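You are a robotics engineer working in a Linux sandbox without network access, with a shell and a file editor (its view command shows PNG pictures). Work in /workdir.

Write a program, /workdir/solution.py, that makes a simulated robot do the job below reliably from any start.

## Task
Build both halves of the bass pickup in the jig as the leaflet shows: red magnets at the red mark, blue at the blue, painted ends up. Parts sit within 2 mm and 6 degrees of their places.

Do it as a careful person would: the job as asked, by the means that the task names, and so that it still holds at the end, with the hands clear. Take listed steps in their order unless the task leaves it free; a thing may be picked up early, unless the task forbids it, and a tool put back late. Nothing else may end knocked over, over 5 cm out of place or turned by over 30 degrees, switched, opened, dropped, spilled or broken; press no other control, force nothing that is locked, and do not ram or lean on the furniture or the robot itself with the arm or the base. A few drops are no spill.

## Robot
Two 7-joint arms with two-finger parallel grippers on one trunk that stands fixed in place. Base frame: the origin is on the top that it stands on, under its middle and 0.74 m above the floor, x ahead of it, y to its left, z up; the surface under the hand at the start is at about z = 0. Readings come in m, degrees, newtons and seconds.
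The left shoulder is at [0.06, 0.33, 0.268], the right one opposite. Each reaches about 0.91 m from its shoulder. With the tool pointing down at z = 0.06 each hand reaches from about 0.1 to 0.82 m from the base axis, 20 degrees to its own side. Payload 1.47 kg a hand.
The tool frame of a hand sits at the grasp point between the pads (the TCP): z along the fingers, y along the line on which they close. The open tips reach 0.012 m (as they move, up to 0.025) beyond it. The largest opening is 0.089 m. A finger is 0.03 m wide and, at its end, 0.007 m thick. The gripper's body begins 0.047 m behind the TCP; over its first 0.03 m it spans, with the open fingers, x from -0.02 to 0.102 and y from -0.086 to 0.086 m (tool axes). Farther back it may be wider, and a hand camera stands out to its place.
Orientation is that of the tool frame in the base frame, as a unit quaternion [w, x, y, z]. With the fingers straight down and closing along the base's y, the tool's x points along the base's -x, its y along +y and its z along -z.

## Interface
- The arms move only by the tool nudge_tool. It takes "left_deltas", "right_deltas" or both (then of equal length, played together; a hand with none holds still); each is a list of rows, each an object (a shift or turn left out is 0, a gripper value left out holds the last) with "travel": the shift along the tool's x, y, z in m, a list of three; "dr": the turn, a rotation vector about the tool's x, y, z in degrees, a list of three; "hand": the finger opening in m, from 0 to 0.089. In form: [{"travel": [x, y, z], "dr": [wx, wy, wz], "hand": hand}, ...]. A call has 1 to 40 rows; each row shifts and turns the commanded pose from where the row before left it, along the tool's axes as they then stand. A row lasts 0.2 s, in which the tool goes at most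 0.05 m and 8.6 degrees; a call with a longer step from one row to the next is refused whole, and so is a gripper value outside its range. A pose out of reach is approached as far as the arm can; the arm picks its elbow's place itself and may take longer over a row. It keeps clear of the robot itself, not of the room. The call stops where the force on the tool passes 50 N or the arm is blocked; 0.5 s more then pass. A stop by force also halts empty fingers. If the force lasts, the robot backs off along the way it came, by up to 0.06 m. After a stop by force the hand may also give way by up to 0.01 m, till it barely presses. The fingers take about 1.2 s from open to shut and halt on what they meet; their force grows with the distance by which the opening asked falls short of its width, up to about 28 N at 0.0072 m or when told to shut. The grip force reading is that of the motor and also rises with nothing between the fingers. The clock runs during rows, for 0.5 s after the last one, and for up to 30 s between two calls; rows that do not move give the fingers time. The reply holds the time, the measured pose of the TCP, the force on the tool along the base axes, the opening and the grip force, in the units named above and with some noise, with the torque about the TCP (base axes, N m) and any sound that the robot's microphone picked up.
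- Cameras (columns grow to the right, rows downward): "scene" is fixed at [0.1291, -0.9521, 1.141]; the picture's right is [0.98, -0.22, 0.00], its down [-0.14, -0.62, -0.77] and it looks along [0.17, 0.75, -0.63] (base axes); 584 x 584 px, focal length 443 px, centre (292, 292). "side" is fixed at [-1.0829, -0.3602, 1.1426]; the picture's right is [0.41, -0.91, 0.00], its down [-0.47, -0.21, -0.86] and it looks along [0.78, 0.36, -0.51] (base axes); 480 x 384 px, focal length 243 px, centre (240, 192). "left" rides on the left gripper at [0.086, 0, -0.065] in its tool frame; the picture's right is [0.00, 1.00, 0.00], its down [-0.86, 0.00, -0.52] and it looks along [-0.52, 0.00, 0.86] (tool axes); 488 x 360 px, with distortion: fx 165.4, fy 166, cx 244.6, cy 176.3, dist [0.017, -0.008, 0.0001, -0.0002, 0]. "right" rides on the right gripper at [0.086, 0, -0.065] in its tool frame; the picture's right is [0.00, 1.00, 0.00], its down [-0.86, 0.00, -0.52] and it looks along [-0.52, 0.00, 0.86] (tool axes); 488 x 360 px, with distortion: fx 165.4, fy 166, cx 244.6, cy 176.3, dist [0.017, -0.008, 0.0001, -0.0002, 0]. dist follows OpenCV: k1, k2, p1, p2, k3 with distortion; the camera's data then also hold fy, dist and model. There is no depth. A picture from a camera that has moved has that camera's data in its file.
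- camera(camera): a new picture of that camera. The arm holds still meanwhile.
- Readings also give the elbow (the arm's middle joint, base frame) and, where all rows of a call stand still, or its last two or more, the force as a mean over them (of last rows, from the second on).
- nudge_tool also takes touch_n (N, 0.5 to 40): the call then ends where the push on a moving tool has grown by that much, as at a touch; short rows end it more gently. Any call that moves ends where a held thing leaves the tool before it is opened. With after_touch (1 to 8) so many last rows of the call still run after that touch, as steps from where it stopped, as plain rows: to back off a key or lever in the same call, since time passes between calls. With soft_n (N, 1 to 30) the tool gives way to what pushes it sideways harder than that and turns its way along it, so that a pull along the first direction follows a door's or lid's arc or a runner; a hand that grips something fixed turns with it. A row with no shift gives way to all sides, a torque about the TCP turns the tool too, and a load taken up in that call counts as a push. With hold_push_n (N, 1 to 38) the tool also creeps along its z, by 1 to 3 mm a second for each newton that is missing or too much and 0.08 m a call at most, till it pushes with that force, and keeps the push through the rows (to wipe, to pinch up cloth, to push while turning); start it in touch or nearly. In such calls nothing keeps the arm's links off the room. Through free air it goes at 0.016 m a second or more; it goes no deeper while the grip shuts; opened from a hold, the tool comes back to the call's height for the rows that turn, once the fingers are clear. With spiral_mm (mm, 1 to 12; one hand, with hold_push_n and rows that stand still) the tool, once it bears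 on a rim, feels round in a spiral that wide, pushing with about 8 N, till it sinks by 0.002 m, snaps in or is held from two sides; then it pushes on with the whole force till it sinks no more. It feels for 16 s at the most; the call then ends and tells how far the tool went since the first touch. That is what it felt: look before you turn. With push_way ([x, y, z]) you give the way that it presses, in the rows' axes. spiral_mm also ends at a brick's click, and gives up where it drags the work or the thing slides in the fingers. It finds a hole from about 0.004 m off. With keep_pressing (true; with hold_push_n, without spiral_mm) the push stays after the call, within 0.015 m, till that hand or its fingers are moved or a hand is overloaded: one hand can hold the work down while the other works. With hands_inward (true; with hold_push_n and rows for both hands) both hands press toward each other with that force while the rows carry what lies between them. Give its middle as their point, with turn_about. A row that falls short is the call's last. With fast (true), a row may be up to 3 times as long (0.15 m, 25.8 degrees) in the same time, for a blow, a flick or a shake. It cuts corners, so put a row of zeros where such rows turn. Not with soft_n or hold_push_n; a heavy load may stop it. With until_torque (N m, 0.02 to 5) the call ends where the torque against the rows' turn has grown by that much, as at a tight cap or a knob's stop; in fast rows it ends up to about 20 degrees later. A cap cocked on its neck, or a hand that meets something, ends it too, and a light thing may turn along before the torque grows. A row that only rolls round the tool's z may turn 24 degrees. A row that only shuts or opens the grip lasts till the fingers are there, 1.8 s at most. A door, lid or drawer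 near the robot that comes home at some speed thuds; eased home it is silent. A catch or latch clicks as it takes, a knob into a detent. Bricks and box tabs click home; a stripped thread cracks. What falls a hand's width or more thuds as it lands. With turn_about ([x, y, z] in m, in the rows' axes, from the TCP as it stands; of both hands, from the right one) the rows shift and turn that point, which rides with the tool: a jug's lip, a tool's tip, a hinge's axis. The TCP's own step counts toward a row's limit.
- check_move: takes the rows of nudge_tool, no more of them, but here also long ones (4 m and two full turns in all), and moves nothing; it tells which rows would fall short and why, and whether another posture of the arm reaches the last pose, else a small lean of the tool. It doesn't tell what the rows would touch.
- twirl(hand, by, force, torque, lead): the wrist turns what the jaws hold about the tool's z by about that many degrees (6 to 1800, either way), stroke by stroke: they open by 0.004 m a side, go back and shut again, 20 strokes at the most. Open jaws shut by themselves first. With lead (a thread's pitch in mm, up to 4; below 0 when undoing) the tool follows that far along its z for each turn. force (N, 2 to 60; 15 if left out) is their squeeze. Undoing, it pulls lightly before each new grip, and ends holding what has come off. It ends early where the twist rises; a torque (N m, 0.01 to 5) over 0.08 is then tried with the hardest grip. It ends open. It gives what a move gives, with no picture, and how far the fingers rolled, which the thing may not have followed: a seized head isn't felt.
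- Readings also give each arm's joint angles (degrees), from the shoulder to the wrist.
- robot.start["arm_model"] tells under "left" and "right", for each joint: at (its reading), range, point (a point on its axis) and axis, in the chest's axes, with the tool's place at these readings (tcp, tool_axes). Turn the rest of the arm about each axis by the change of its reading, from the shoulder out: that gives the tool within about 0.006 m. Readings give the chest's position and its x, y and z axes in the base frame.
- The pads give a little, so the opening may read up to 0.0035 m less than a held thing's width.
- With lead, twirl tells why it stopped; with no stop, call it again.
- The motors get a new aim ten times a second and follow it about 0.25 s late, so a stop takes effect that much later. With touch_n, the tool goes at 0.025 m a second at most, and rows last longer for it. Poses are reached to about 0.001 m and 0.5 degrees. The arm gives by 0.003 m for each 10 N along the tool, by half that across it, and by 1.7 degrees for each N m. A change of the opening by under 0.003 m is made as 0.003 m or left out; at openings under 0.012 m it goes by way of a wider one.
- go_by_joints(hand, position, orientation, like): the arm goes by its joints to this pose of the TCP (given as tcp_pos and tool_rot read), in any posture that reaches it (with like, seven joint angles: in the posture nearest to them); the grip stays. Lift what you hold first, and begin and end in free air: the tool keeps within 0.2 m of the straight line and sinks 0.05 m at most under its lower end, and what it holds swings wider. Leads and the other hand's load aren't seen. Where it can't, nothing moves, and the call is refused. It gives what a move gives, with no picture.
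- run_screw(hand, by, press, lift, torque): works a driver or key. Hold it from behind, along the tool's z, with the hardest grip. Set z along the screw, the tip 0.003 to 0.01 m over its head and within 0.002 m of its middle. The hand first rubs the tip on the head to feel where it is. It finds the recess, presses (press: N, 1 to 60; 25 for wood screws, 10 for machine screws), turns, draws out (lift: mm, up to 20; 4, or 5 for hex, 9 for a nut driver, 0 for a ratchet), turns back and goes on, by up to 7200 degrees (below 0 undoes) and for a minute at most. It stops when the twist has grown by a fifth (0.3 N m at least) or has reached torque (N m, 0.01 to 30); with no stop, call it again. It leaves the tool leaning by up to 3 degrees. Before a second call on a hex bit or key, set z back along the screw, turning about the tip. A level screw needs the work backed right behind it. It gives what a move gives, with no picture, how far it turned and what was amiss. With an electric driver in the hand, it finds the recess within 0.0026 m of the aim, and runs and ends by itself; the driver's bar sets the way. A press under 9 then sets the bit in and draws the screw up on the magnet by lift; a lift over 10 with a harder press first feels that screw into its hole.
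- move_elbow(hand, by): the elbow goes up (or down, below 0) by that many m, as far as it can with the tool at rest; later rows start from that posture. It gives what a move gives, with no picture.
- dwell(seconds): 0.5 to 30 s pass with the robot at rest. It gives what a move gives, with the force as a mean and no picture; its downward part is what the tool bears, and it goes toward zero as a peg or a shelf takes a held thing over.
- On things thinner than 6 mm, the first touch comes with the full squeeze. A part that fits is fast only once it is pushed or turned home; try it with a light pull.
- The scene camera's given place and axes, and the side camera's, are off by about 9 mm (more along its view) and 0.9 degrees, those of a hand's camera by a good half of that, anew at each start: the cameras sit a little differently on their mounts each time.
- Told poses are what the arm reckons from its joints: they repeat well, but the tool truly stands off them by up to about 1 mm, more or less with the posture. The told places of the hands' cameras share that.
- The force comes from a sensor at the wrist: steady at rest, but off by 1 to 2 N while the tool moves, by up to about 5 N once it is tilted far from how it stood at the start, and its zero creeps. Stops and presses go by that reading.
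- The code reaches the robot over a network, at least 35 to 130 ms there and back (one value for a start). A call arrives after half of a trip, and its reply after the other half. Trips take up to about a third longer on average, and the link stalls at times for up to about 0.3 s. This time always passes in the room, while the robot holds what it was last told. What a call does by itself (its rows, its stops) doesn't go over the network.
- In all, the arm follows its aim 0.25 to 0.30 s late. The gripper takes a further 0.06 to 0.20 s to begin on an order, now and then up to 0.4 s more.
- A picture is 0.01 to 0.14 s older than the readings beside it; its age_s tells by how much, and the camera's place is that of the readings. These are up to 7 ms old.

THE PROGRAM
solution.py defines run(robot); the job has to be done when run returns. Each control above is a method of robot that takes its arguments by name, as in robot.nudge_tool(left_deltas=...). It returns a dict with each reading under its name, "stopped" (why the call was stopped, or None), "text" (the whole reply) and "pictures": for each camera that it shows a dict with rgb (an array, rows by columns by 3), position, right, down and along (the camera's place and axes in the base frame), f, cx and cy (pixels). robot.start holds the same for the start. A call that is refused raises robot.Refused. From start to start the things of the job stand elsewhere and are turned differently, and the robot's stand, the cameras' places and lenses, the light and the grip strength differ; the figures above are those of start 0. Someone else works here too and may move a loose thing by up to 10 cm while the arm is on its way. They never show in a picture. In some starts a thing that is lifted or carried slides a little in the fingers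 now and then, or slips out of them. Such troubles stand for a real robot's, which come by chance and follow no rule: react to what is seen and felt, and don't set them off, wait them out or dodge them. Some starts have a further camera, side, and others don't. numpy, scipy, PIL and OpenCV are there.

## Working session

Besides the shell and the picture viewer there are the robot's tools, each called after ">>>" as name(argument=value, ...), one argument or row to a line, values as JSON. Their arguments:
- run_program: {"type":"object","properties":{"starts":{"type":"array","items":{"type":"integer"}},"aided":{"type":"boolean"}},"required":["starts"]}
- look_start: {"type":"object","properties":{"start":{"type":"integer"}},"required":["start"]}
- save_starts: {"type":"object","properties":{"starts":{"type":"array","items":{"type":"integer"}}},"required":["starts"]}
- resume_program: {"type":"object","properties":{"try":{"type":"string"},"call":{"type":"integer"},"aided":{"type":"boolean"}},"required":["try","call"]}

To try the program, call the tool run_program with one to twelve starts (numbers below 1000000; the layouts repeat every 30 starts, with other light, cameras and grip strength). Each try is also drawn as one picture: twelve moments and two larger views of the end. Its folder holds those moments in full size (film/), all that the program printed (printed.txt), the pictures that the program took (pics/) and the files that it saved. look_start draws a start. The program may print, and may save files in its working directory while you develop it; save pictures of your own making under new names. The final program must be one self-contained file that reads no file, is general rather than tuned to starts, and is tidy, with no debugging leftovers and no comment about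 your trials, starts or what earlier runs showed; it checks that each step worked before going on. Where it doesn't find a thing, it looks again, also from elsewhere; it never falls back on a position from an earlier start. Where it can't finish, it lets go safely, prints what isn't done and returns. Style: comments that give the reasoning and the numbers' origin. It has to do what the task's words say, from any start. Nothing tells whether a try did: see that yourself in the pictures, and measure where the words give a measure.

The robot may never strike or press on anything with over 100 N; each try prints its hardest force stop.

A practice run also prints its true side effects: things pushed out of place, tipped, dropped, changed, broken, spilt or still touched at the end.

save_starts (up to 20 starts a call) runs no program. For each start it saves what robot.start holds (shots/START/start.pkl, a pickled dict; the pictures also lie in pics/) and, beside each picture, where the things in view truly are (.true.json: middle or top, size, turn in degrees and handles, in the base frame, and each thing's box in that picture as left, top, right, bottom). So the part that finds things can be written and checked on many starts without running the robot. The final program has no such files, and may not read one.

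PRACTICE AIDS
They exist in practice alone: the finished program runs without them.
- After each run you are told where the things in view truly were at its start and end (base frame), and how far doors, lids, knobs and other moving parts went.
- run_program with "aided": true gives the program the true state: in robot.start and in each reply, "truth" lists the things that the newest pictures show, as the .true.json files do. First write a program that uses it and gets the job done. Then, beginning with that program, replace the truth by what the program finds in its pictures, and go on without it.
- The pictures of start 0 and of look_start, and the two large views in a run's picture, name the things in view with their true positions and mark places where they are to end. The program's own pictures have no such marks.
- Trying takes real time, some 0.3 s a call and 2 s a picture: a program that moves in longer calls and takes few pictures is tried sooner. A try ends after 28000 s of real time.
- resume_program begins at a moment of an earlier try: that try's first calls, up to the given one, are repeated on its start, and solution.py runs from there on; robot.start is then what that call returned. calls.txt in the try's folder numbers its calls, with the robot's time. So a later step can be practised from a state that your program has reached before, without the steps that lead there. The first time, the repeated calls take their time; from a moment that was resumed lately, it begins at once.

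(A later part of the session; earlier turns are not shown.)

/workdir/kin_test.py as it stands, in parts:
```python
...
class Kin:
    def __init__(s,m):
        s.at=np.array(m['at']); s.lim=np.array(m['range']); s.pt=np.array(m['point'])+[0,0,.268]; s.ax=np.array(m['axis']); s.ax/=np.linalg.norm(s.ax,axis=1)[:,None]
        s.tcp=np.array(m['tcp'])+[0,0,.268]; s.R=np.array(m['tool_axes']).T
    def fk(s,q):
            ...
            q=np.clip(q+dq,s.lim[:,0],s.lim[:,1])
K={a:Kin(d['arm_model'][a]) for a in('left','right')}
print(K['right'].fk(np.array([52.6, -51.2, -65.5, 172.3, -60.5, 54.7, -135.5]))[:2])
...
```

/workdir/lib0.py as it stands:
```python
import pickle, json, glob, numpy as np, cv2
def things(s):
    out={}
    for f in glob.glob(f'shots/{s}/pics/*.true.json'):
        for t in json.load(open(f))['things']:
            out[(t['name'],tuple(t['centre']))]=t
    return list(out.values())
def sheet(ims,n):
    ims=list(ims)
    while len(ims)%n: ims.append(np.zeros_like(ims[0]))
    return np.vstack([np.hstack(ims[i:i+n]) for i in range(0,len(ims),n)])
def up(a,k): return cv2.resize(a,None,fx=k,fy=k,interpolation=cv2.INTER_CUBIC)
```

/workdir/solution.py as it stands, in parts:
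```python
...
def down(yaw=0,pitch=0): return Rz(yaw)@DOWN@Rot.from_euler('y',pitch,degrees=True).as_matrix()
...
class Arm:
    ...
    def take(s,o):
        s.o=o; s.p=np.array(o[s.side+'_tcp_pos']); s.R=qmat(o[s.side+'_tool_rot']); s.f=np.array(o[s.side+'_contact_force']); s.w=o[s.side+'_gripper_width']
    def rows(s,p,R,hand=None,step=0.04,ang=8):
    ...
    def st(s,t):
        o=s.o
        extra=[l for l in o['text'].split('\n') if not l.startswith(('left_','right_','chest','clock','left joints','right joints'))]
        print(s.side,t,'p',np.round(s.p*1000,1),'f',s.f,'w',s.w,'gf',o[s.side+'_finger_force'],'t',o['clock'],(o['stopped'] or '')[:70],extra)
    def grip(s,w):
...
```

```bash
cd /workdir; mkdir -p src; cat > src/a_head.py <<'E'
import itertools

import cv2
import numpy as np
from scipy import ndimage
from scipy.optimize import least_squares
from scipy.spatial.transform import Rotation

MM = 0.001
UP = np.array([0.0, 0.0, 1.0])


class Setback(Exception):
    """A step did not work; whoever catches this looks again and tries anew."""


# --------------------------------------------------------------------------- geometry

def turn(vector):
    """Rotation matrix of a rotation vector (radians)."""
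    return cv2.Rodrigues(np.asarray(vector, float))[0]


def turn_vector(matrix):
    return Rotation.from_matrix(matrix).as_rotvec()


def about_z(degrees):
    return turn([0, 0, np.radians(degrees)])


def about_y(degrees):
    return turn([0, np.radians(degrees), 0])


def pointing_down(yaw):
    """Tool axes with the fingers down. At yaw 0 the hand's camera is on the robot's side."""
    return about_z(yaw) @ np.diag([-1.0, 1.0, -1.0])


def heading(vector):
    return np.degrees(np.arctan2(vector[1], vector[0]))


def wrap(degrees, period=360):
    return (degrees + period / 2) % period - period / 2


def unit(vector):
    return np.asarray(vector, float) / max(np.linalg.norm(vector), 1e-12)


class Pose:
    """A frame: `p` is its origin, the columns of `R` are its axes."""

    def __init__(self, p, R=np.eye(3)):
        self.p, self.R = np.array(p, float), np.array(R, float)

    def __call__(self, points):
        return np.asarray(points) @ self.R.T + self.p

    def __matmul__(self, other):
        return Pose(self(other.p), self.R @ other.R)

    def inv(self):
        return Pose(-self.R.T @ self.p, self.R.T)

    def shifted(self, by):
        return Pose(self.p + by, self.R)

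    def raised(self, by):
        return self.shifted(UP * by)

    def at_height(self, z):
        return self.raised(z - self.p[2])

    def varied(self, change):
        """Shifted by change[:3] and turned about its origin by change[3:], in the outer axes."""
        return Pose(self.p + change[:3], turn(change[3:]) @ self.R)

    @property
    def yaw(self):
        return heading(self.R[:, 0])

    @property
    def tilt(self):
        return np.degrees(np.arccos(np.clip(abs(self.R[2, 2]), 0, 1)))

E
cat > src/b_arm.py <<'E'

# --------------------------------------------------------------------------- the arms

OPEN = 0.089
TRAVEL_Z = 0.11     # TCP height at which a held part clears the tallest work (38 mm) by 3 cm
NEAREST = 0.24      # closer to its own column than this, an arm folds up to its elbow's limit


def tip_reach(opening):
    """How far the finger tips stand beyond the TCP. The fingers swing on 55 mm links, which
    stand straight at an opening of 17 mm: 12 mm when wide open, 25 mm at the most."""
    return 0.0253 - 0.055 + np.sqrt(0.055 ** 2 - ((opening - 0.017) / 2) ** 2)


class Linkage:
    """Kinematics from the robot's own arm model; used to choose postures and ways round."""

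    def __init__(self, model, chest):
        self.at, self.limits = np.array(model["at"]), np.array(model["range"])
        self.points = chest(model["point"])
        self.axes = np.array([unit(a) for a in model["axis"]]) @ chest.R.T
        self.tool = chest @ Pose(model["tcp"], np.transpose(model["tool_axes"]))

    def forward(self, joints):
        """The tool's pose, the Jacobian and the joints' places."""
        link, points, axes = Pose([0, 0, 0]), [], []
        for point, axis, angle in zip(self.points, self.axes, np.radians(joints - self.at)):
            points.append(link(point))
            axes.append(link.R @ axis)
            R = turn(axis * angle)
            link = link @ Pose(point - R @ point, R)
        tool, points, axes = link @ self.tool, np.array(points), np.array(axes)
        return tool, np.vstack([np.cross(axes, tool.p - points).T, axes.T]), points

    def solve(self, pose, joints, free_roll=False):
        """Joint angles near `joints` that reach the pose, or None."""
        limits = self.limits.copy()
        if free_roll:
            limits[6] = -1000, 1000
        weight = np.array([1, 1, 1, 0.2, 0.2, 0.2])     # a radian counts as the hand's length
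        for _ in range(60):
            tool, jacobian, _ = self.forward(joints)
            error = np.r_[pose.p - tool.p, turn_vector(pose.R @ tool.R.T)] * weight
            if np.linalg.norm(error) < 0.5 * MM:
                return joints
            jacobian = jacobian * weight[:, None]
            for _ in range(2):      # the second pass leaves out joints that are at a limit
                step = np.degrees(jacobian.T @ np.linalg.solve(
                    jacobian @ jacobian.T + 1e-4 * np.eye(6), error))
                jacobian = jacobian * ~(((joints <= limits[:, 0]) & (step < 0))
                                        | ((joints >= limits[:, 1]) & (step > 0)))
            joints = np.clip(joints + step * min(1, 20 / max(abs(step).max(), 1e-9)), *limits.T)
        return None

    def slack(self, joints):
        """Degrees to the nearest joint limit."""
        return np.minimum(joints - self.limits[:, 0], self.limits[:, 1] - joints).min()

    def postures(self, poses, now):
        """Elbow-up postures at the first pose from which the others follow, best first."""
        rng, found = np.random.default_rng(0), []
        for seed in [now, *rng.uniform(*self.limits.T, (60, 7))]:
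            chain = [self.solve(poses[0], seed)]
            for pose in poses[1:]:
                if chain[-1] is not None:
                    chain.append(self.solve(pose, chain[-1]))
            if chain[-1] is not None and min(self.forward(q)[2][3, 2] for q in chain) > 0.36:
                slack = min(self.slack(q) for q in chain)
                found.append((min(slack, 25) - 0.04 * abs(chain[0] - now).sum(), chain[0]))
        distinct = []
        for _, joints in sorted(found, key=lambda entry: -entry[0]):
            if all(abs(joints - other).max() > 30 for other in distinct):
                distinct.append(joints)
        return distinct


def rows_through(start, poses, step, degrees):
    """Rows for nudge_tool that lead through the poses, none longer than step and degrees."""
    rows = []
    for pose in poses:
        shift, spin = pose.p - start.p, turn_vector(start.R.T @ pose.R)
        count = int(np.ceil(max(np.linalg.norm(shift) / step,
                                np.degrees(np.linalg.norm(spin)) / degrees, 1e-9)))
        for i in range(count):
            axes = start.R @ turn(spin * i / count)
            rows.append({"travel": (axes.T @ shift / count).tolist(),
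                         "dr": np.degrees(spin / count).tolist()})
        start = pose
    return rows


class Arm:
    def __init__(self, robot, side):
        start = robot.start
        self.robot, self.side = robot, side
        chest = Pose(start["chest position"], np.transpose(start["chest axes"]))
        self.linkage = Linkage(start["arm_model"][side], chest)
        self.column = self.linkage.points[0, :2]
        self.outward = np.sign(self.column[1])
        self.read(start)
        self.aim = self.pose        # rows count from the commanded pose, not the measured one
        self.mount = np.zeros(6)    # how the camera sits off its told place, in its own axes

    def read(self, reply):
        def get(name):
            return np.array(reply[f"{self.side}_{name}"], float)
        self.pose = Pose(get("tcp_pos"), Rotation.from_quat(np.roll(get("tool_rot"), -1)).as_matrix())
        self.force, self.joints = get("contact_force"), get("joint angles")
        self.opening, self.squeeze = float(get("gripper_width")), float(get("finger_force"))
        self.reply = reply

    def send(self, rows, **options):
        self.read(self.robot.nudge_tool(**{f"{self.side}_deltas": rows}, **options))
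        return self.reply

    def move(self, *poses, step=0.04, hand=None):
        """Straight lines through free air."""
        rows = rows_through(self.aim, poses, step, 8.4)
        if hand is not None:
            rows[0]["hand"] = hand
        for first in range(0, len(rows), 40):
            reply = self.send(rows[first:first + 40])
            if reply["stopped"] or "out of reach" in reply["text"]:
                self.aim = self.pose
                raise Setback(f"the {self.side} arm was held up: {reply['stopped'] or 'out of reach'}")
        self.aim = poses[-1]

    def feel(self, pose, newtons, step=2 * MM):
        """Go straight toward the pose until something pushes back. True if it did."""
        start = self.aim
        step = max(step, np.linalg.norm(pose.p - start.p) / 39)
        reply = self.send(rows_through(start, [pose], step, 4), touch_n=newtons)
        if "out of reach" in reply["text"]:
            self.aim = self.pose
            raise Setback(f"the {self.side} arm fell short")
        self.aim = pose
        if reply["stopped"]:        # the commanded pose stays on the line, as far as the tool got
            way = unit(pose.p - start.p)
            self.aim = Pose(start.p + way * ((self.pose.p - start.p) @ way), pose.R)
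        return bool(reply["stopped"])

    def grip(self, opening):
        self.send([{"hand": float(opening)}])

    def reaches(self, poses):
        rows = rows_through(self.aim, poses, 0.3, 60)
        return "every row is in reach" in self.robot.check_move(**{f"{self.side}_deltas": rows})["text"]

    def ways_to(self, goal):
        """The ways over the work to a pose, for either sense of turning the wrist."""
        start = self.aim
        near = np.linalg.norm(goal.p[:2] - start.p[:2]) < 0.03
        spin = wrap(heading(goal.R[:, 1]) - heading(start.R[:, 1]))
        ways = []
        for twist in (spin, spin - np.copysign(360, spin)):
            if near and abs(twist) < 20:
                ways.append([goal])
                continue
            a, b = (pose.at_height(max(pose.p[2], TRAVEL_Z)) for pose in (start, goal))
            lean = turn_vector(a.R.T @ about_z(-twist) @ b.R)
            count = int(np.ceil(max(np.linalg.norm(b.p - a.p) / 0.078, abs(twist) / 33, 1)))
            way = [a] if a.p[2] > start.p[2] else []
            for t in np.arange(1, count + 1) / count:
                p = a.p + (b.p - a.p) * t
                if t < 1:
                    if abs(twist) > 40 and abs(p[1]) < 0.45:
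                        # The camera swings 0.1 m out; the leaflet's face is 0.47 m ahead.
                        p[0] = min(p[0], 0.34)
                    radial = p[:2] - self.column
                    p[:2] = self.column + unit(radial) * max(np.linalg.norm(radial), NEAREST)
                way.append(Pose(p, about_z(twist * t) @ a.R @ turn(lean * t)))
            ways.append(way + ([goal] if b.p[2] > goal.p[2] else []))
        return ways

    def roll_after(self, way):
        """The last joint's angle at the end of a way, as far as the model foresees it."""
        joints = self.joints
        for pose in way:
            joints = self.linkage.solve(pose, joints, free_roll=True)
            if joints is None:
                return None
        return joints[6]

    def plain_way(self, goal, then=()):
        """A way to the goal from which the poses `then` are in reach too, or None."""
        ways = [(self.roll_after([*way, *then]), way) for way in self.ways_to(goal)]
        ways = [(abs(roll), way) for roll, way in ways if roll is not None and abs(roll) < 215]
        for _, way in sorted(ways, key=lambda entry: entry[0]):
            if self.reaches([*way, *then]):
                return way
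        return None

    def go(self, goal, then=(), hand=None):
        """Travel to a pose, changing the arm's posture on the way if that is needed."""
        way = self.plain_way(goal, then) or self.repose(goal, then)
        self.move(*way, hand=hand)

    def repose(self, goal, then):
        """Change posture high up, at a safe distance from the column and from the leaflet."""
        radial = goal.p[:2] - self.column
        spot = self.column + unit(radial) * np.clip(np.linalg.norm(radial), 0.2, 0.55)
        high = Pose([min(spot[0], 0.27), spot[1], 0.22], goal.R)
        postures = self.linkage.postures([high, goal, *then], self.joints)
        if postures:
            self.move(self.aim.at_height(max(self.aim.p[2], 0.2)))
            if self.aim.p[0] > 0.3:
                self.move(self.aim.shifted([0.3 - self.aim.p[0], 0, 0]))
        for joints in postures[:3]:
            try:
                self.read(self.robot.go_by_joints(
                    hand=self.side, position=high.p.tolist(), like=joints.tolist(),
                    orientation=np.roll(Rotation.from_matrix(high.R).as_quat(), 1).tolist()))
            except self.robot.Refused:
                continue
            self.aim = self.pose if self.reply["stopped"] else high
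            way = self.plain_way(goal, then)
            if way:
                return way
        raise Setback(f"the {self.side} arm cannot reach {goal.p.round(3)}")

E
cat > src/dev.py <<'E'

import pickle, time
LOG=[]
def dbg(*a): print(*a, flush=True)
def mm(v): return np.round(np.asarray(v)*1000,1)
_read=Arm.read
def read(s,o):
    _read(s,o)
    extra=[l for l in o['text'].split('\n') if not l.startswith(('left_','right_','chest','clock','left joints','right joints'))]
    if VERBOSE: dbg('   ',s.side,'t',o['clock'],'p',mm(s.pose.p),'yaw %.1f'%wrap(s.pose.yaw-180),'f',s.force,'w',s.opening,'gf',s.squeeze,'q',s.joints.round().astype(int).tolist(),(o['stopped'] or '')[:70],extra)
VERBOSE=True
Arm.read=read
def shot(A,tag):
    o=A.robot.camera(camera=A.side); LOG.append((tag,A.side,A.reply,o)); return o.get('truth')
E
cat > ex3.py <<'E'
def run(robot):
    t0=time.time()
    L=Arm(robot,'left'); R=Arm(robot,'right')
    T=robot.start['truth']
    def get(n): return [t for t in T if t['name']==n]
    R.go(Pose([0.2,-0.62,0.25],pointing_down(-60)))
    j=np.array(get('pickup jig')[0]['centre'])
    def around(A,c,tag,yaws,z,offs):
        for y in yaws:
            for o,zz in zip(offs,z):
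                Rt=pointing_down(y)
                try: A.go(Pose(np.r_[c[:2],zz]-Rt[:,0]*o,Rt)); shot(A,tag)
                except Setback as e: dbg('SETBACK',e)
    around(L,j,'jig',(-60,0,60,120,180,220),(0.11,0.06),(0.05,0.02))
    c=np.array(get('brass base plate')[1]['centre'])
    around(L,c,'plate',(180,90,0,-90),(0.05,),(0.06,))
    c=np.array(get('wound coil')[0]['centre'])
    around(L,c,'coil',(-90,0,90,180),(0.06,0.045),(0.08,0.0))
    c=np.array(get('pickup cover')[0]['centre'])
    around(L,c,'cover',(180,90,0,-90),(0.05,0.035),(0.07,0.0))
    L.go(Pose([0.2,0.62,0.25],pointing_down(60)))
    c=np.array([0.28,-0.3,0])
    around(R,c,'stand',(0,-90,-180,-270),(0.07,),(0.02,))
    pickle.dump(LOG,open('log.pkl','wb'))
    dbg('real',time.time()-t0)
E
cat src/a_head.py src/b_arm.py src/dev.py ex3.py > solution.py
```

```text
(no output)
```

>>> run_program(
  starts=[1],
  aided=true,
)

```text
start 1: the program ran to its end; ended at 140 s after 118 calls; force stops 0; side effects: none; picture: runs/008_start1/film.png
truly, at the start (base frame, m): pickup jig middle [0.221, -0.093, 0.012], turned -36.0 degrees; brass base plate middle [0.209, 0.18, 0.017], turned -87.0 degrees; wound coil middle [0.272, 0.154, 0.016], turned -90.0 degrees; pickup cover middle [0.248, 0.296, 0.007], turned 132.0 degrees; north pole magnet middle [0.19, -0.27, 0.004], turned -82.0 degrees; north pole magnet middle [0.234, -0.284, 0.022], turned -90.0 degrees; north pole magnet middle [0.286, -0.316, 0.022], turned -90.0 degrees; north pole magnet middle [0.315, -0.307, 0.01], turned -3.0 degrees; brass base plate middle [0.209, 0.09, 0.017], turned -92.0 degrees; wound coil middle [0.343, 0.164, 0.016], turned 10.0 degrees; pickup cover middle [0.337, 0.09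, 0.015], turned -96.0 degrees; south pole magnet middle [0.286, -0.252, 0.022], turned -90.0 degrees; south pole magnet middle [0.314, -0.256, 0.01], turned 72.0 degrees; south pole magnet middle [0.234, -0.316, 0.022], turned -90.0 degrees; south pole magnet middle [0.234, -0.348, 0.022], turned -90.0 degrees; pickup leaflet middle [0.497, -0.086, 0.133], turned -89.0 degrees
truly, at the end (base frame, m): pickup jig middle [0.221, -0.093, 0.012], turned -36.0 degrees; brass base plate middle [0.209, 0.18, 0.017], turned -87.0 degrees; wound coil middle [0.272, 0.154, 0.016], turned -90.0 degrees; pickup cover middle [0.248, 0.296, 0.007], turned 132.0 degrees; north pole magnet middle [0.19, -0.27, 0.004], turned -82.0 degrees; north pole magnet middle [0.234, -0.284, 0.022], turned -90.0 degrees; north pole magnet middle [0.286, -0.316, 0.022], turned -90.0 degrees; north pole magnet middle [0.315, -0.307, 0.01], turned -3.0 degrees; brass base plate middle [0.209, 0.09, 0.017], turned -92.0 degrees; wound coil middle [0.343, 0.164, 0.016], turned 10.0 degrees; pickup cover middle [0.337, 0.09, 0.015], turned -96.0 degrees; south pole magnet middle [0.286, -0.252, 0.022], turned -90.0 degrees; south pole magnet middle [0.314, -0.256, 0.01], turned 72.0 degrees; south pole magnet middle [0.234, -0.316, 0.022], turned -90.0 degrees; south pole magnet middle [0.234, -0.348, 0.022], turned -90.0 degrees; magnet stand middle [0.26, -0.3, 0.009], turned -90.0 degrees
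0887 gf 0.0 q [69, -45, -59, 172, -53, 50, -30]  []
    left t 70.4 p [271.  153.7  45.2] yaw 90.0 f [-0.1 -0.4 -0.4] w 0.0887 gf 0.1 q [91, -24, -61, 166, -40, 34, -22]  []
    left t 74.4 p [190.6 154.4  60.5] yaw -180.0 f [-0.2 -0.2 -0.1] w 0.0887 gf 0.0 q [67, -35, -21, 178, -20, 37, 66]  []
    left t 76.6 p [271.4 154.6  45.8] yaw 179.9 f [ 0.1 -0.1 -0.1] w 0.0887 gf 0.1 q [69, -17, -34, 168, -20, 28, 54]  []
    left t 79.1 p [270.5 154.3 200.5] yaw 179.9 f [ 0.  -0.6  0.3] w 0.0887 gf 0.0 q [67, -43, -24, 155, -18, 66, 56]  []
    left t 84.0 p [252.1 274.6 219.7] yaw 179.8 f [0.1 0.1 0. ] w 0.0887 gf 0.1 q [51, -26, -24, 141, 168, -63, -146]  []
    left t 93.2 p [251.9 274.6 220.1] yaw -180.0 f [ 0.  -0.5  0.3] w 0.0887 gf 0.1 q [90, 74, -131, 149, -134, -95, 114]  []
    left t 98.5 p [251.8 274.6 220.4] yaw -179.8 f [ 0.  -0.6 -0.1] w 0.0887 gf 0.0 q [-78, -61, 49, 147, -138, -85, 127]  []
SETBACK the left arm cannot reach [0.178 0.296 0.05 ]
    left t 100.8 p [247.4 296.2  35.2] yaw -179.9 f [ 0.3 -1.1 -0.4] w 0.0887 gf 0.0 q [-88, -33, 79, 163, -123, -40, 120]  []
    left t 105.1 p [247.9 367.   50.6] yaw 89.9 f [ 0.4 -0.3  0. ] w 0.0887 gf 0.1 q [-76, -6, 60, 155, -169, -28, 64]  []
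    left t 107.2 p [247.4 295.9  34.5] yaw 89.9 f [-0.5 -0.2  0. ] w 0.0887 gf 0.0 q [-84, -14, 82, 158, -148, -28, 60]  []
    left t 111.2 p [317.4 296.2  49.9] yaw 0.0 f [-0.6 -0.5  0. ] w 0.0887 gf 0.0 q [-112, -18, 109, 143, -149, -35, -29]  []
    left t 113.2 p [247.6 296.5  35. ] yaw 0.1 f [ 0.4 -0.8 -0.1] w 0.0887 gf 0.0 q [-84, -14, 83, 158, -149, -28, -29]  []
    left t 117.4 p [247.7 226.2  50. ] yaw -90.2 f [-0.4 -0.8  0. ] w 0.0887 gf 0.1 q [-74, -6, 98, 150, -167, -29, -77]  []
    left t 120.3 p [247.1 296.3  34.7] yaw -90.2 f [-0.1 -0.8 -0.1] w 0.0887 gf 0.0 q [-85, -19, 81, 159, -140, -31, -131]  []
    left t 125.6 p [199.3 620.5 249.6] yaw 59.9 f [ 0.1 -0.1  0.2] w 0.0887 gf 0.1 q [-168, -35, 76, 116, -146, -76, -44]  []
    right t 129.3 p [ 301.  -299.6   69.8] yaw 0.0 f [-0.1  0.1 -0.1] w 0.0887 gf 0.0 q [65, -62, -70, 168, -65, 67, -127]  []
    right t 133.1 p [ 280.2 -320.5   69.6] yaw -90.0 f [-0.5  0.3  0.6] w 0.0887 gf 0.0 q [44, -51, -56, 174, -52, 55, -52]  []
    right t 136.7 p [ 260.4 -300.1   69. ] yaw 179.8 f [ 0.  -0.6 -0.2] w 0.0887 gf 0.1 q [29, -46, -32, 179, -31, 46, 29]  []
    right t 140.3 p [ 280.1 -280.8   69.4] yaw 89.8 f [-0.1 -0.2  0. ] w 0.0887 gf 0.0 q [18, -34, -8, 176, -8, 38, 108]  []
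real 282.900310754776
```

```bash
cd /workdir; cat > src/c_view.py <<'E'

# --------------------------------------------------------------------------- pictures

class View:
    """One picture of a hand camera, with the geometry that goes with it."""

    def __init__(self, picture, arm):
        self.arm, self.opening = arm, arm.opening
        self.rgb = picture["rgb"].astype(np.float32)
        self.focal = np.array([picture["f"], picture.get("fy", picture["f"])])
        self.centre = np.array([picture["cx"], picture["cy"]])
        self.dist = np.array(picture.get("dist", np.zeros(5)))
        u, _, vt = np.linalg.svd(np.transpose([picture[k] for k in ("right", "down", "along")]))
        self.told = Pose(picture["position"], u @ vt)
        self.tool = arm.pose

    def camera(self, mount=None):
        mount = self.arm.mount if mount is None else mount
        return self.told @ Pose(mount[:3], turn(mount[3:]))

    def project(self, points, mount=None):
        camera = self.camera(mount)
        local = (np.asarray(points) - camera.p) @ camera.R
        flat = np.clip(local[..., :2] / np.maximum(local[..., 2:], 1e-4), -2.2, 2.2)
        x, y = flat[..., 0], flat[..., 1]
        k1, k2, p1, p2, k3 = self.dist
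        r2 = np.minimum(x * x + y * y, 4.0)
        radial = 1 + r2 * (k1 + r2 * (k2 + r2 * k3))
        bent = np.stack([x * radial + 2 * p1 * x * y + p2 * (r2 + 2 * x * x),
                         y * radial + 2 * p2 * x * y + p1 * (r2 + 2 * y * y)], -1)
        return bent * self.focal + self.centre + PIXEL_SHIFT

    def rays(self, pixels):
        matrix = np.array([[self.focal[0], 0, self.centre[0]], [0, self.focal[1], self.centre[1]], [0, 0, 1]])
        flat = cv2.undistortPoints(np.reshape(pixels, (-1, 1, 2)).astype(float) - PIXEL_SHIFT, matrix, self.dist)[:, 0]
        return np.c_[flat, np.ones(len(flat))] @ self.camera().R.T

    def on_level(self, pixels, z):
        """Where the pixels' rays meet the level z."""
        origin, rays = self.camera().p, self.rays(pixels)
        return origin + rays * ((z - origin[2]) / np.minimum(rays[:, 2:], -1e-6))

    def sample(self, pixels, image=None):
        image = self.rgb if image is None else image
        flat = np.asarray(pixels, np.float32).reshape(-1, pixels.shape[-2], 2)
        values = cv2.remap(image, flat, None, cv2.INTER_CUBIC, borderMode=cv2.BORDER_REPLICATE)
        return values.reshape(pixels.shape[:-1] + image.shape[2:])

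PIXEL_SHIFT = -0.5
E
cat > vt.py <<'E'
from lib0 import *
import types
import numpy as np
np.set_printoptions(suppress=True,linewidth=200,precision=3)
def load(parts):
    g={}
    exec(compile(''.join(open(f'src/{p}.py').read() for p in parts),'sol','exec'),g); return g
class FA:
    def __init__(s,side): s.side=side; s.mount=np.zeros(6)
def views(path,g,arms=None):
    arms=arms or {a:FA(a) for a in('left','right')}; out=[]
    for tag,side,rep,o in pickle.load(open(path,'rb')):
        g['Arm'].read(arms[side],rep); v=g['View'](o['pictures'][side],arms[side]); v.tag=tag; v.truth=o.get('truth'); out.append(v)
    return out,arms
def ortho(v,pose,w,h,res=0.00025):
    x=np.arange(-w/2,w/2,res); y=np.arange(h/2,-h/2,-res); X,Y=np.meshgrid(x,y)
    P=pose(np.stack([X,Y,0*X],-1)); return np.clip(v.sample(v.project(P)),0,255).astype(np.uint8)[...,::-1].copy()
E
python3 - <<'E'
from vt import *
globals().update(load(['a_head','b_arm','c_view']))
g=globals()
V,arms=views('runs/008_start1/log.pkl',g)
J=Pose([0.221,-0.093,0.016],about_z(-36))
ims=[ortho(v,J,0.2,0.14,0.0003) for v in V if v.tag=='jig']
cv2.imwrite('v/a.png',sheet(ims,3))
ims=[up(v.rgb.astype(np.uint8)[0:260,120:370,::-1],2) for v in V if v.tag in('coil','plate')]
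cv2.imwrite('v/b.png',sheet(ims,4))
E
```

```text
(no output)
```

View /workdir/v/a.png

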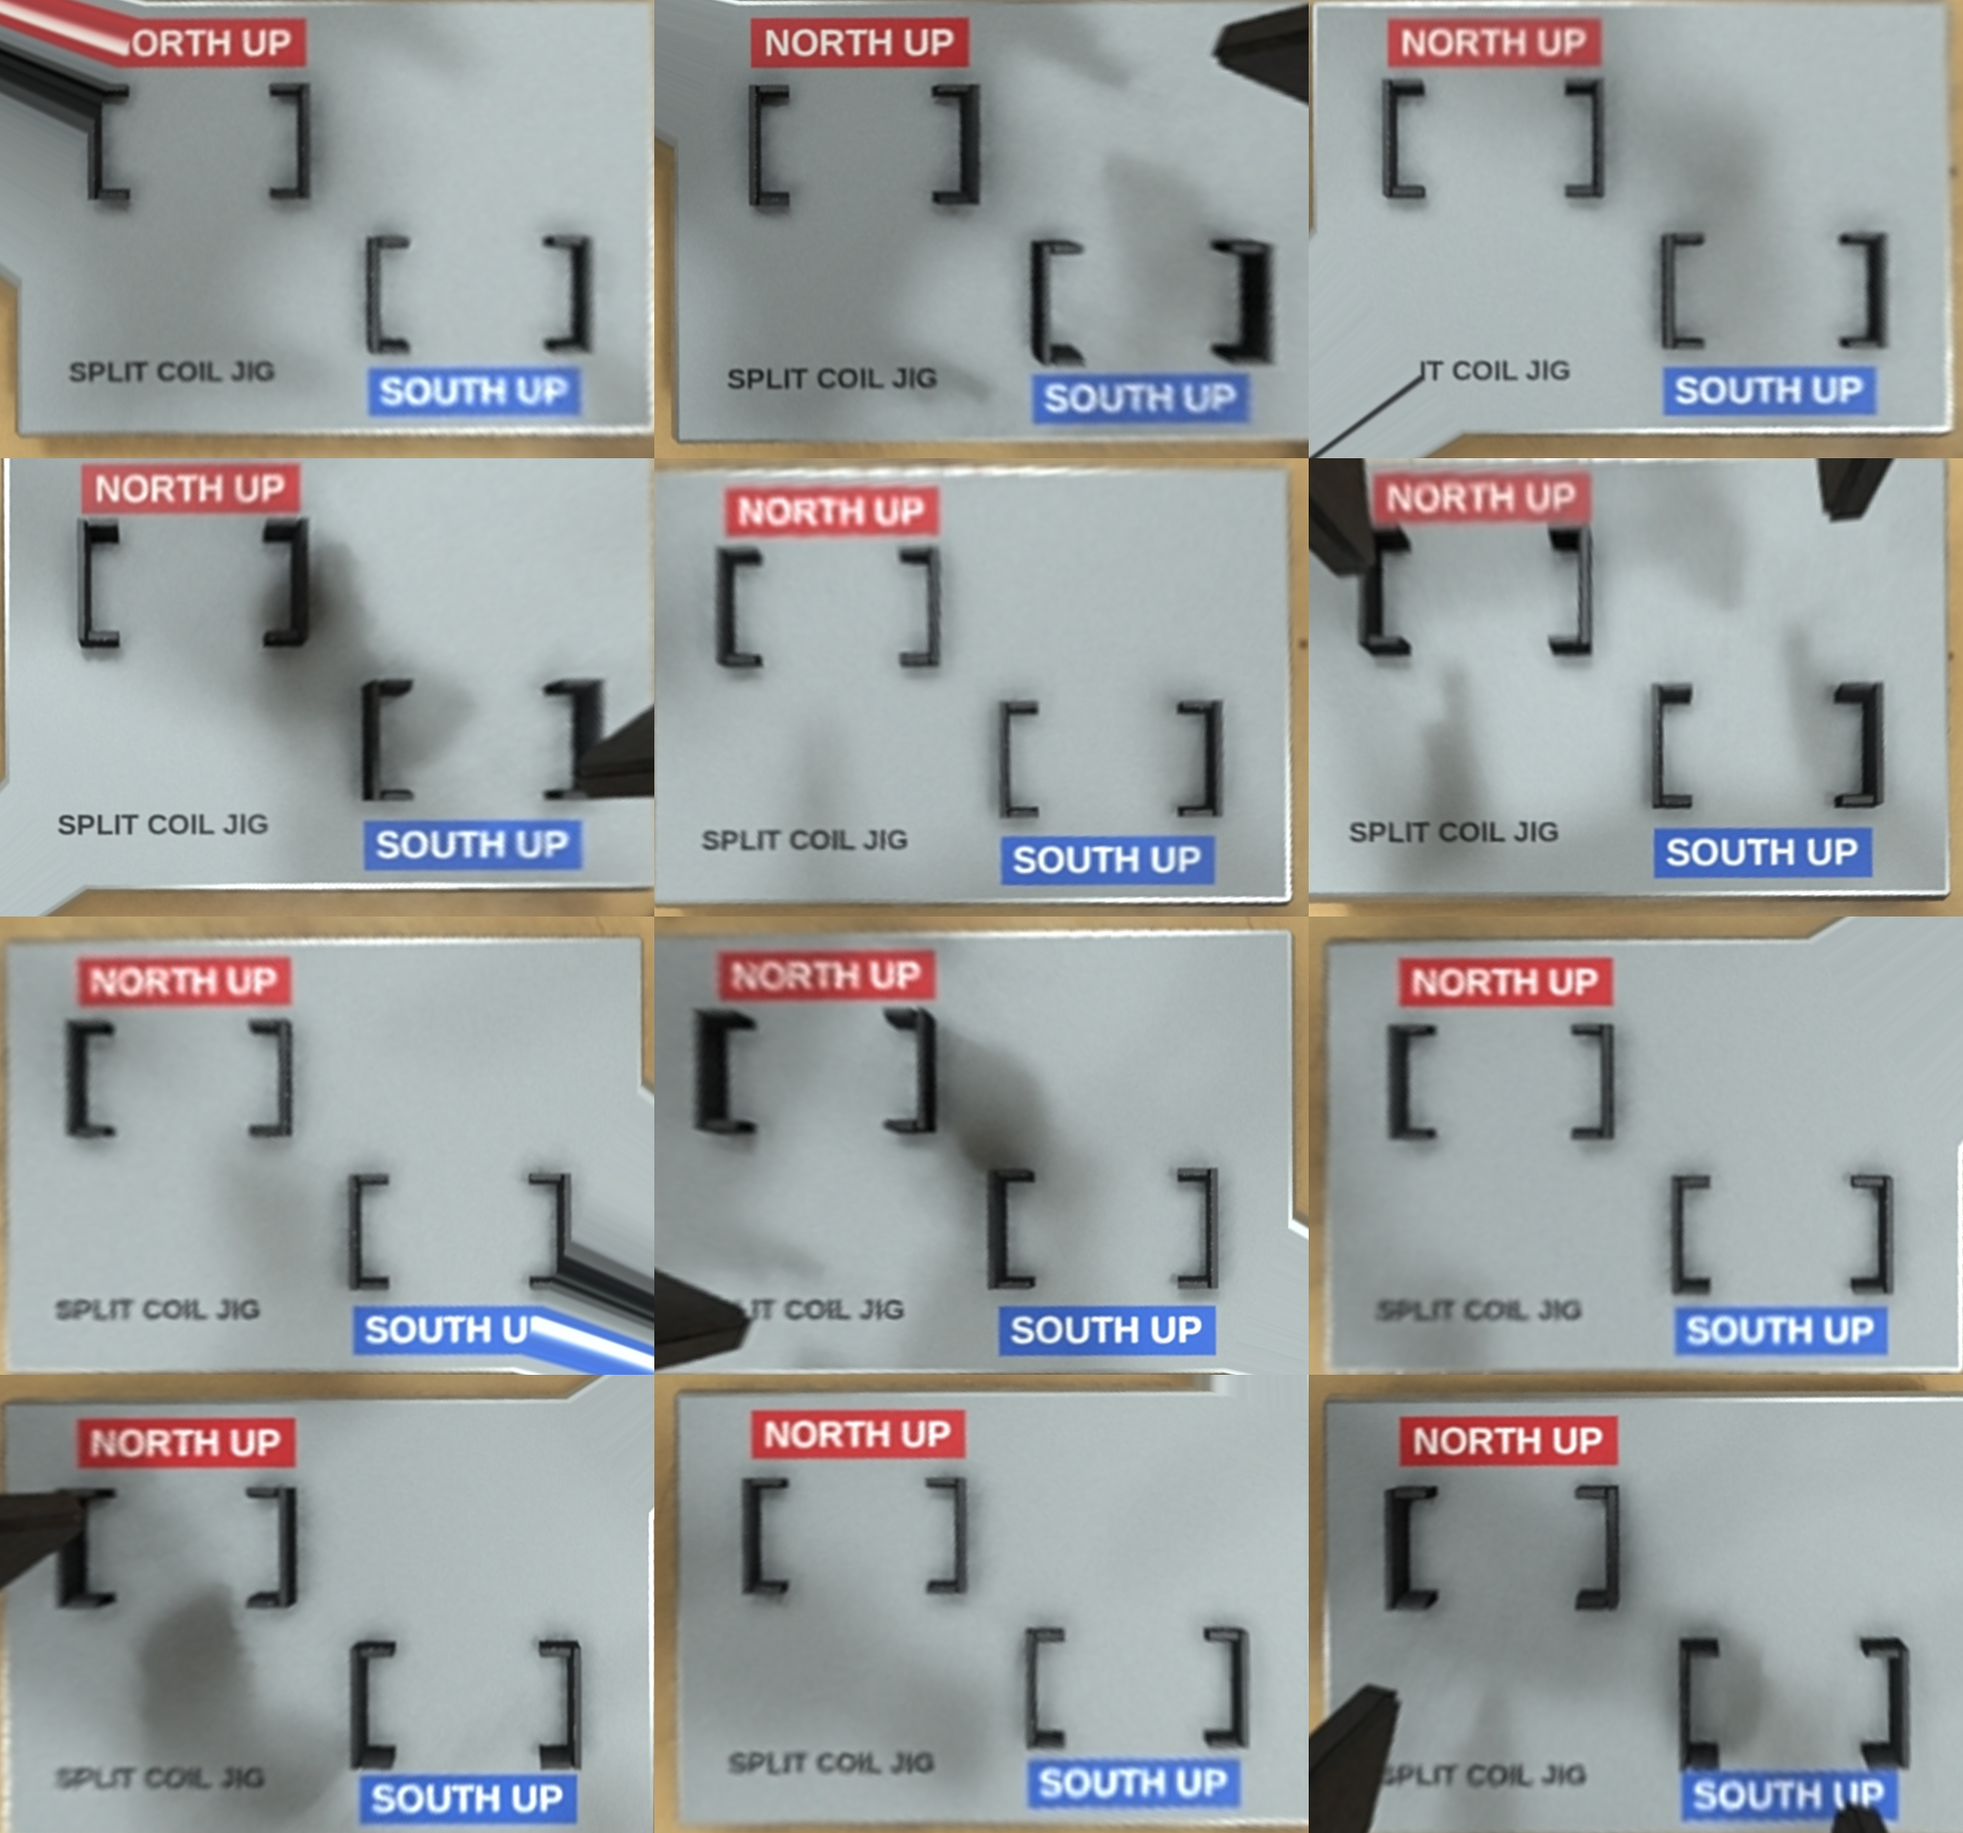

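View /workdir/v/b.png

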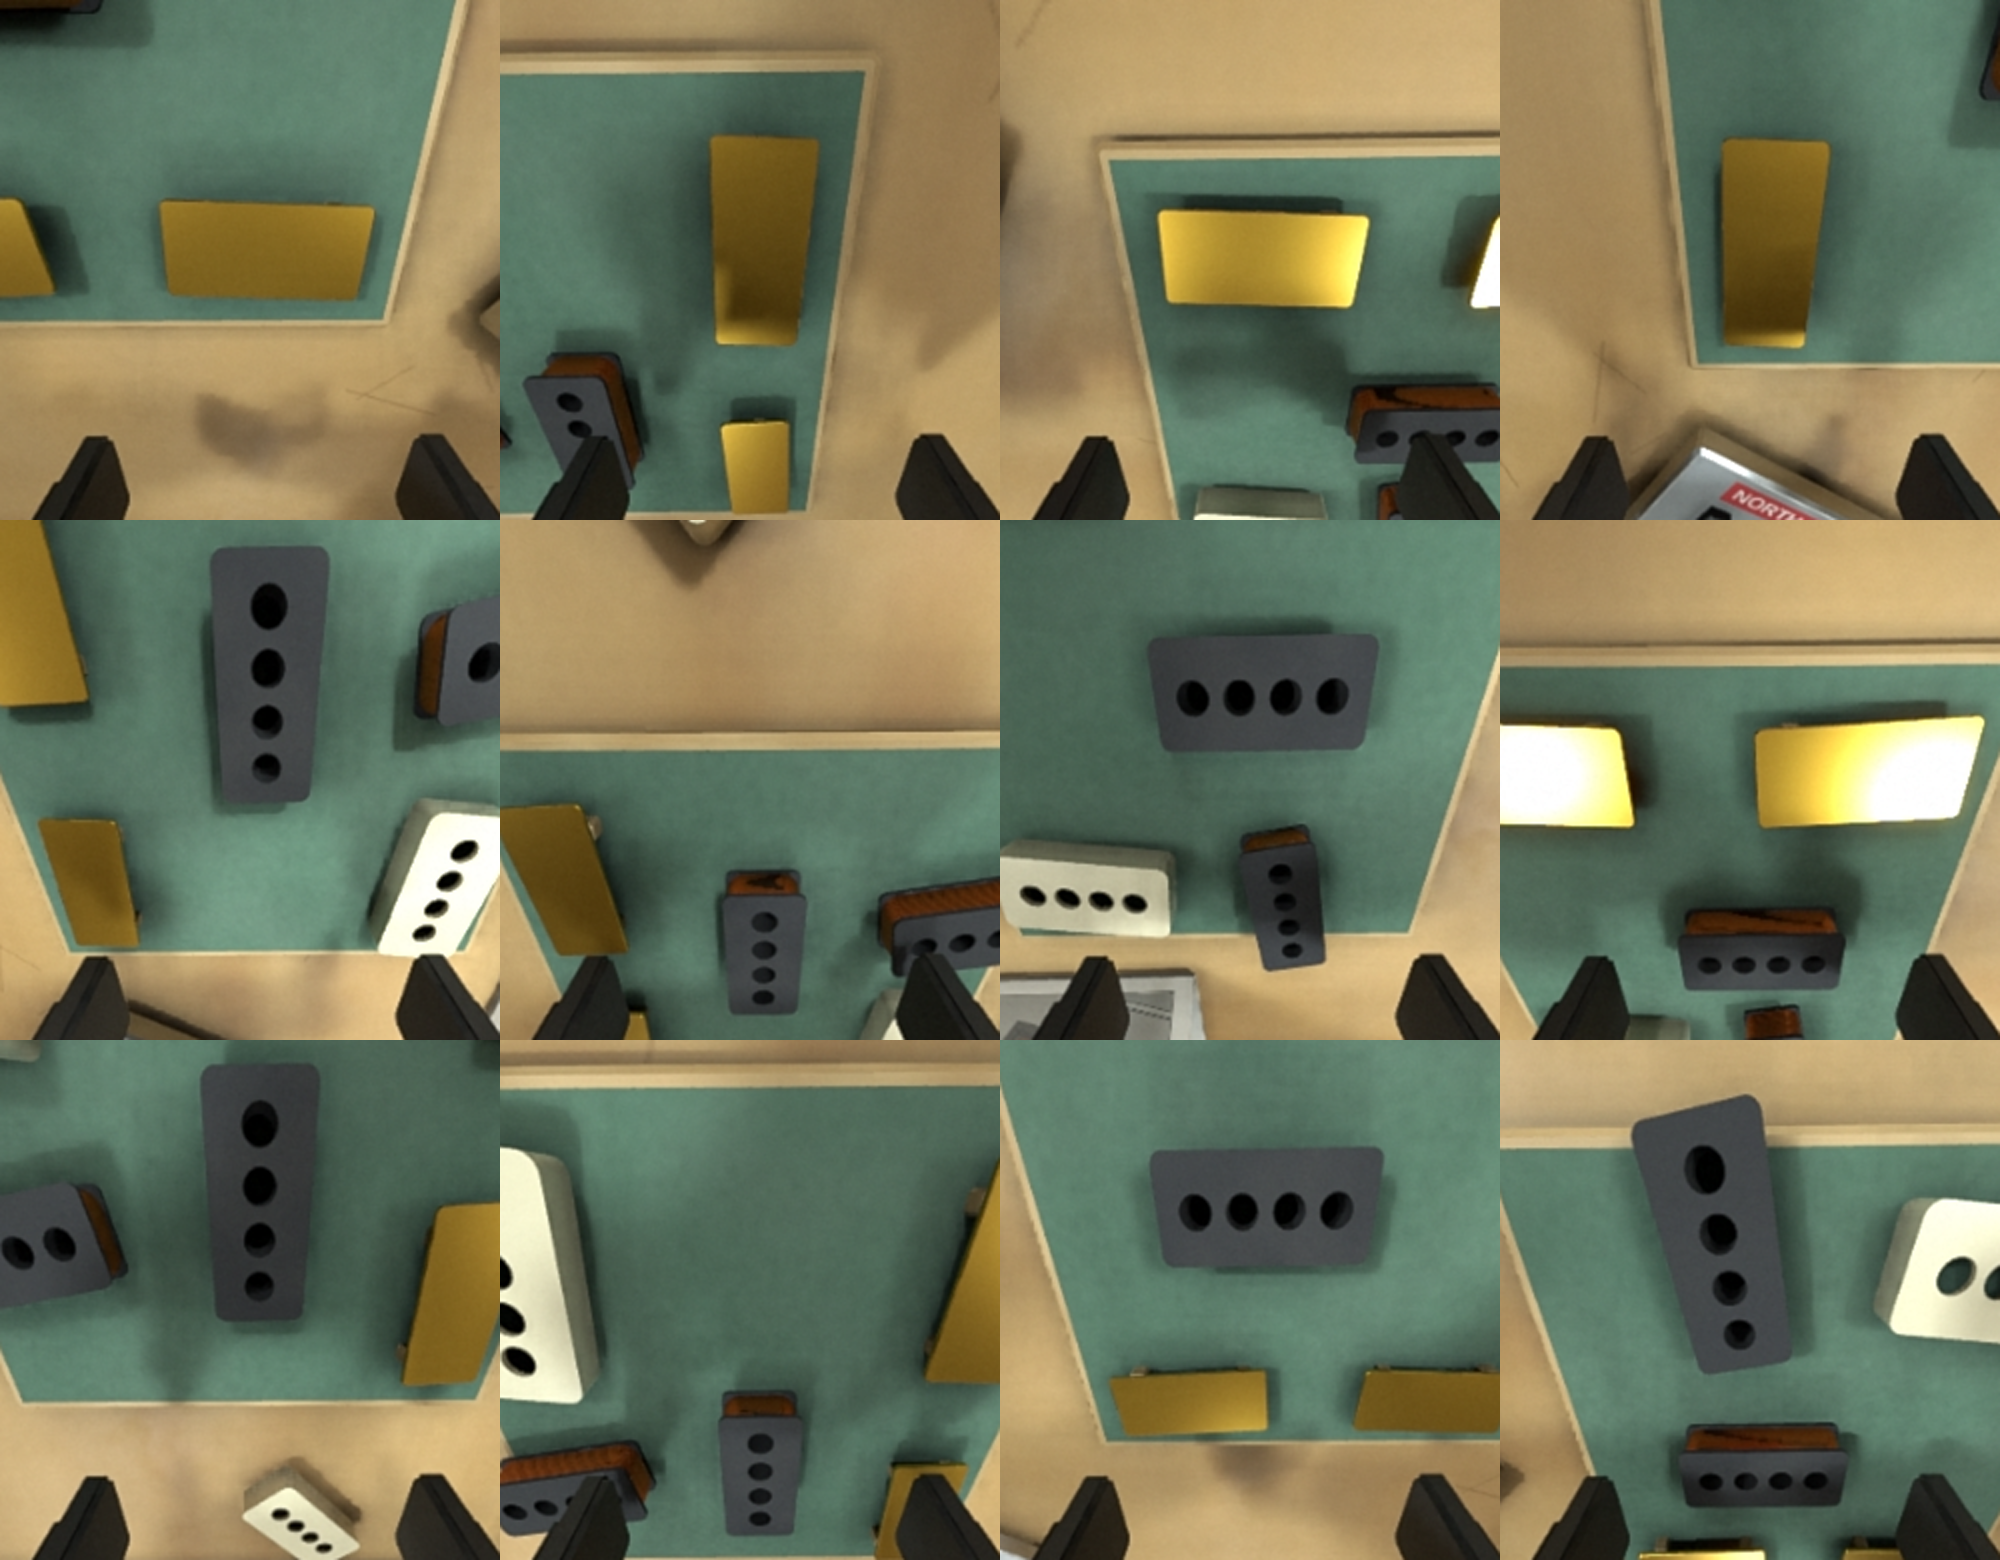

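```bash
cd /workdir; cat > fit1.py <<'E'
from vt import *
globals().update(load(['a_head','b_arm','c_view']))
g=globals()
V,arms=views('runs/008_start1/log.pkl',g)
def rect(cx,cy,w,h,z,n=(24,6),m=0.0015):
    P=[];N=[]
    for s in(1,-1):
        for x in np.linspace(-1,1,n[0]): P.append([cx+x*(w/2-m),cy+s*h/2,z]);N.append([1,0,0])
        for y in np.linspace(-1,1,n[1]): P.append([cx+s*w/2,cy+y*(h/2-m),z]);N.append([0,1,0])
    return np.array(P),np.array(N,float)
def circ(cx,cy,r,z,n=16):
    a=np.arange(n)*2*np.pi/n
    return np.c_[cx+r*np.cos(a),cy+r*np.sin(a),z+0*a],np.c_[-np.sin(a),np.cos(a),0*a]
def match(v,P,T,reach,img):
    u=v.project(P); t=v.project(P+T*1e-4)-u; t/=np.linalg.norm(t,axis=1)[:,None]; n=np.c_[t[:,1],-t[:,0]]
    s=np.arange(-reach-1,reach+1.01,0.25)
    pr=sum(v.sample(u[:,None]+n[:,None]*s[None,:,None]+k*t[:,None],img) for k in(-0.7,0,0.7))/3
    pr=pr.reshape(len(u),len(s),-1)
    gr=np.linalg.norm(ndimage.gaussian_filter1d(pr,2.0,axis=1,order=1),axis=2)*4
    sc=gr*np.exp(-0.5*(s/reach)**2); sc[:,:4]=0; sc[:,-4:]=0
    pk=(gr[:,1:-1]>=gr[:,2:])&(gr[:,1:-1]>=gr[:,:-2]); sc[:,1:-1]*=pk
    k=np.clip(sc.argmax(1),1,len(s)-2); i=np.arange(len(u)); a,b,c=gr[i,k-1],gr[i,k],gr[i,k+1]
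    off=s[k]+0.25*0.5*(a-c)/np.minimum(a-2*b+c,-1e-9)
    ok=(sc.max(1)>3)&(u[:,0]>4)&(u[:,0]<483)&(u[:,1]>4)&(u[:,1]<320)
    return u+n*off[:,None],n,ok
def bundle(vs,model,x0,sig,img,reaches,arm):
    x=np.array(x0,float); m=arm.mount.copy(); x0=x.copy()
    for reach in reaches:
        arm.mount=m; M=[match(v,*model(x,v),reach,img(v)) for v in vs]
        def res(y,pv=False):
            r=[(((v.project(model(y[6:],v)[0],y[:6])-u)*n).sum(1))[ok] for v,(u,n,ok) in zip(vs,M)]
            if pv: return r
            return np.r_[np.concatenate(r),0.3*(y[6:]-x0)/sig]
        y=least_squares(res,np.r_[m,x],loss='cauchy',f_scale=max(0.3,reach/6),x_scale=1e-3).x; m=y[:6]; x=y[6:]
    arm.mount=m
    print('mount',m[:3]*1000,np.degrees(m[3:]),'\nmad',np.array([np.median(abs(r)) for r in res(y,True)]))
    return x
def jig(x,v):
    J=Pose([x[0],x[1],x[2]],turn([x[8],x[9],x[3]]))
    a=[rect(-x[4],x[5],x[6],x[7],0),rect(x[4],-x[5],x[6],x[7],0)]
    return J(np.vstack([p for p,n in a])),np.vstack([n for p,n in a])@J.R.T
chroma=lambda v:(v.rgb[...,0]-v.rgb[...,2])
vs=[v for v in V if v.tag=='jig']
if __name__=='__main__':
  for sh in (-0.5,0):
    g['PIXEL_SHIFT']=sh; View.project.__globals__['PIXEL_SHIFT']=sh
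    x=bundle(vs,jig,[0.221,-0.093,0.016,np.radians(-36),0.042,0.053,0.064,0.015,0,0],np.array([1,1,1,1,1,1,1,1,1,1]),chroma,(9,6,4,2,1.5,1.5),arms['left'])
    print(x*1000,np.degrees(x[3]))
  J=Pose([x[0],x[1],x[2]],about_z(np.degrees(x[3])))
  ims=np.array([ortho(v,J,0.2,0.14,0.0001) for v in vs])
  cv2.imwrite('v/a.png',np.median(ims,0).astype(np.uint8)); 
  cv2.imwrite('v/b.png',np.percentile(ims,85,axis=0).astype(np.uint8))
E
python3 fit1.py
```

```text
mount [ -3.838  51.702 -85.324] [-0.291 -0.144  0.338] 
mad [0.058 0.088 0.16  0.122 0.091 0.132 0.063 0.137 0.06  0.125 0.106 0.155]
[ 221.495  -93.099  123.236 -630.806   40.048   51.067   62.3     14.149    0.766    0.039] -36.142520636117936
mount [  -8.842  173.582 -313.51 ] [-1.861  0.768 -1.684] 
mad [0.138 0.135 0.069 0.05  0.067 0.07  0.145 0.129 0.075 0.029 0.073 0.122]
[ 220.784  -91.78   255.844 -591.35    48.478   63.636   63.235   11.292  -44.482   16.289] -33.88186066667938
```

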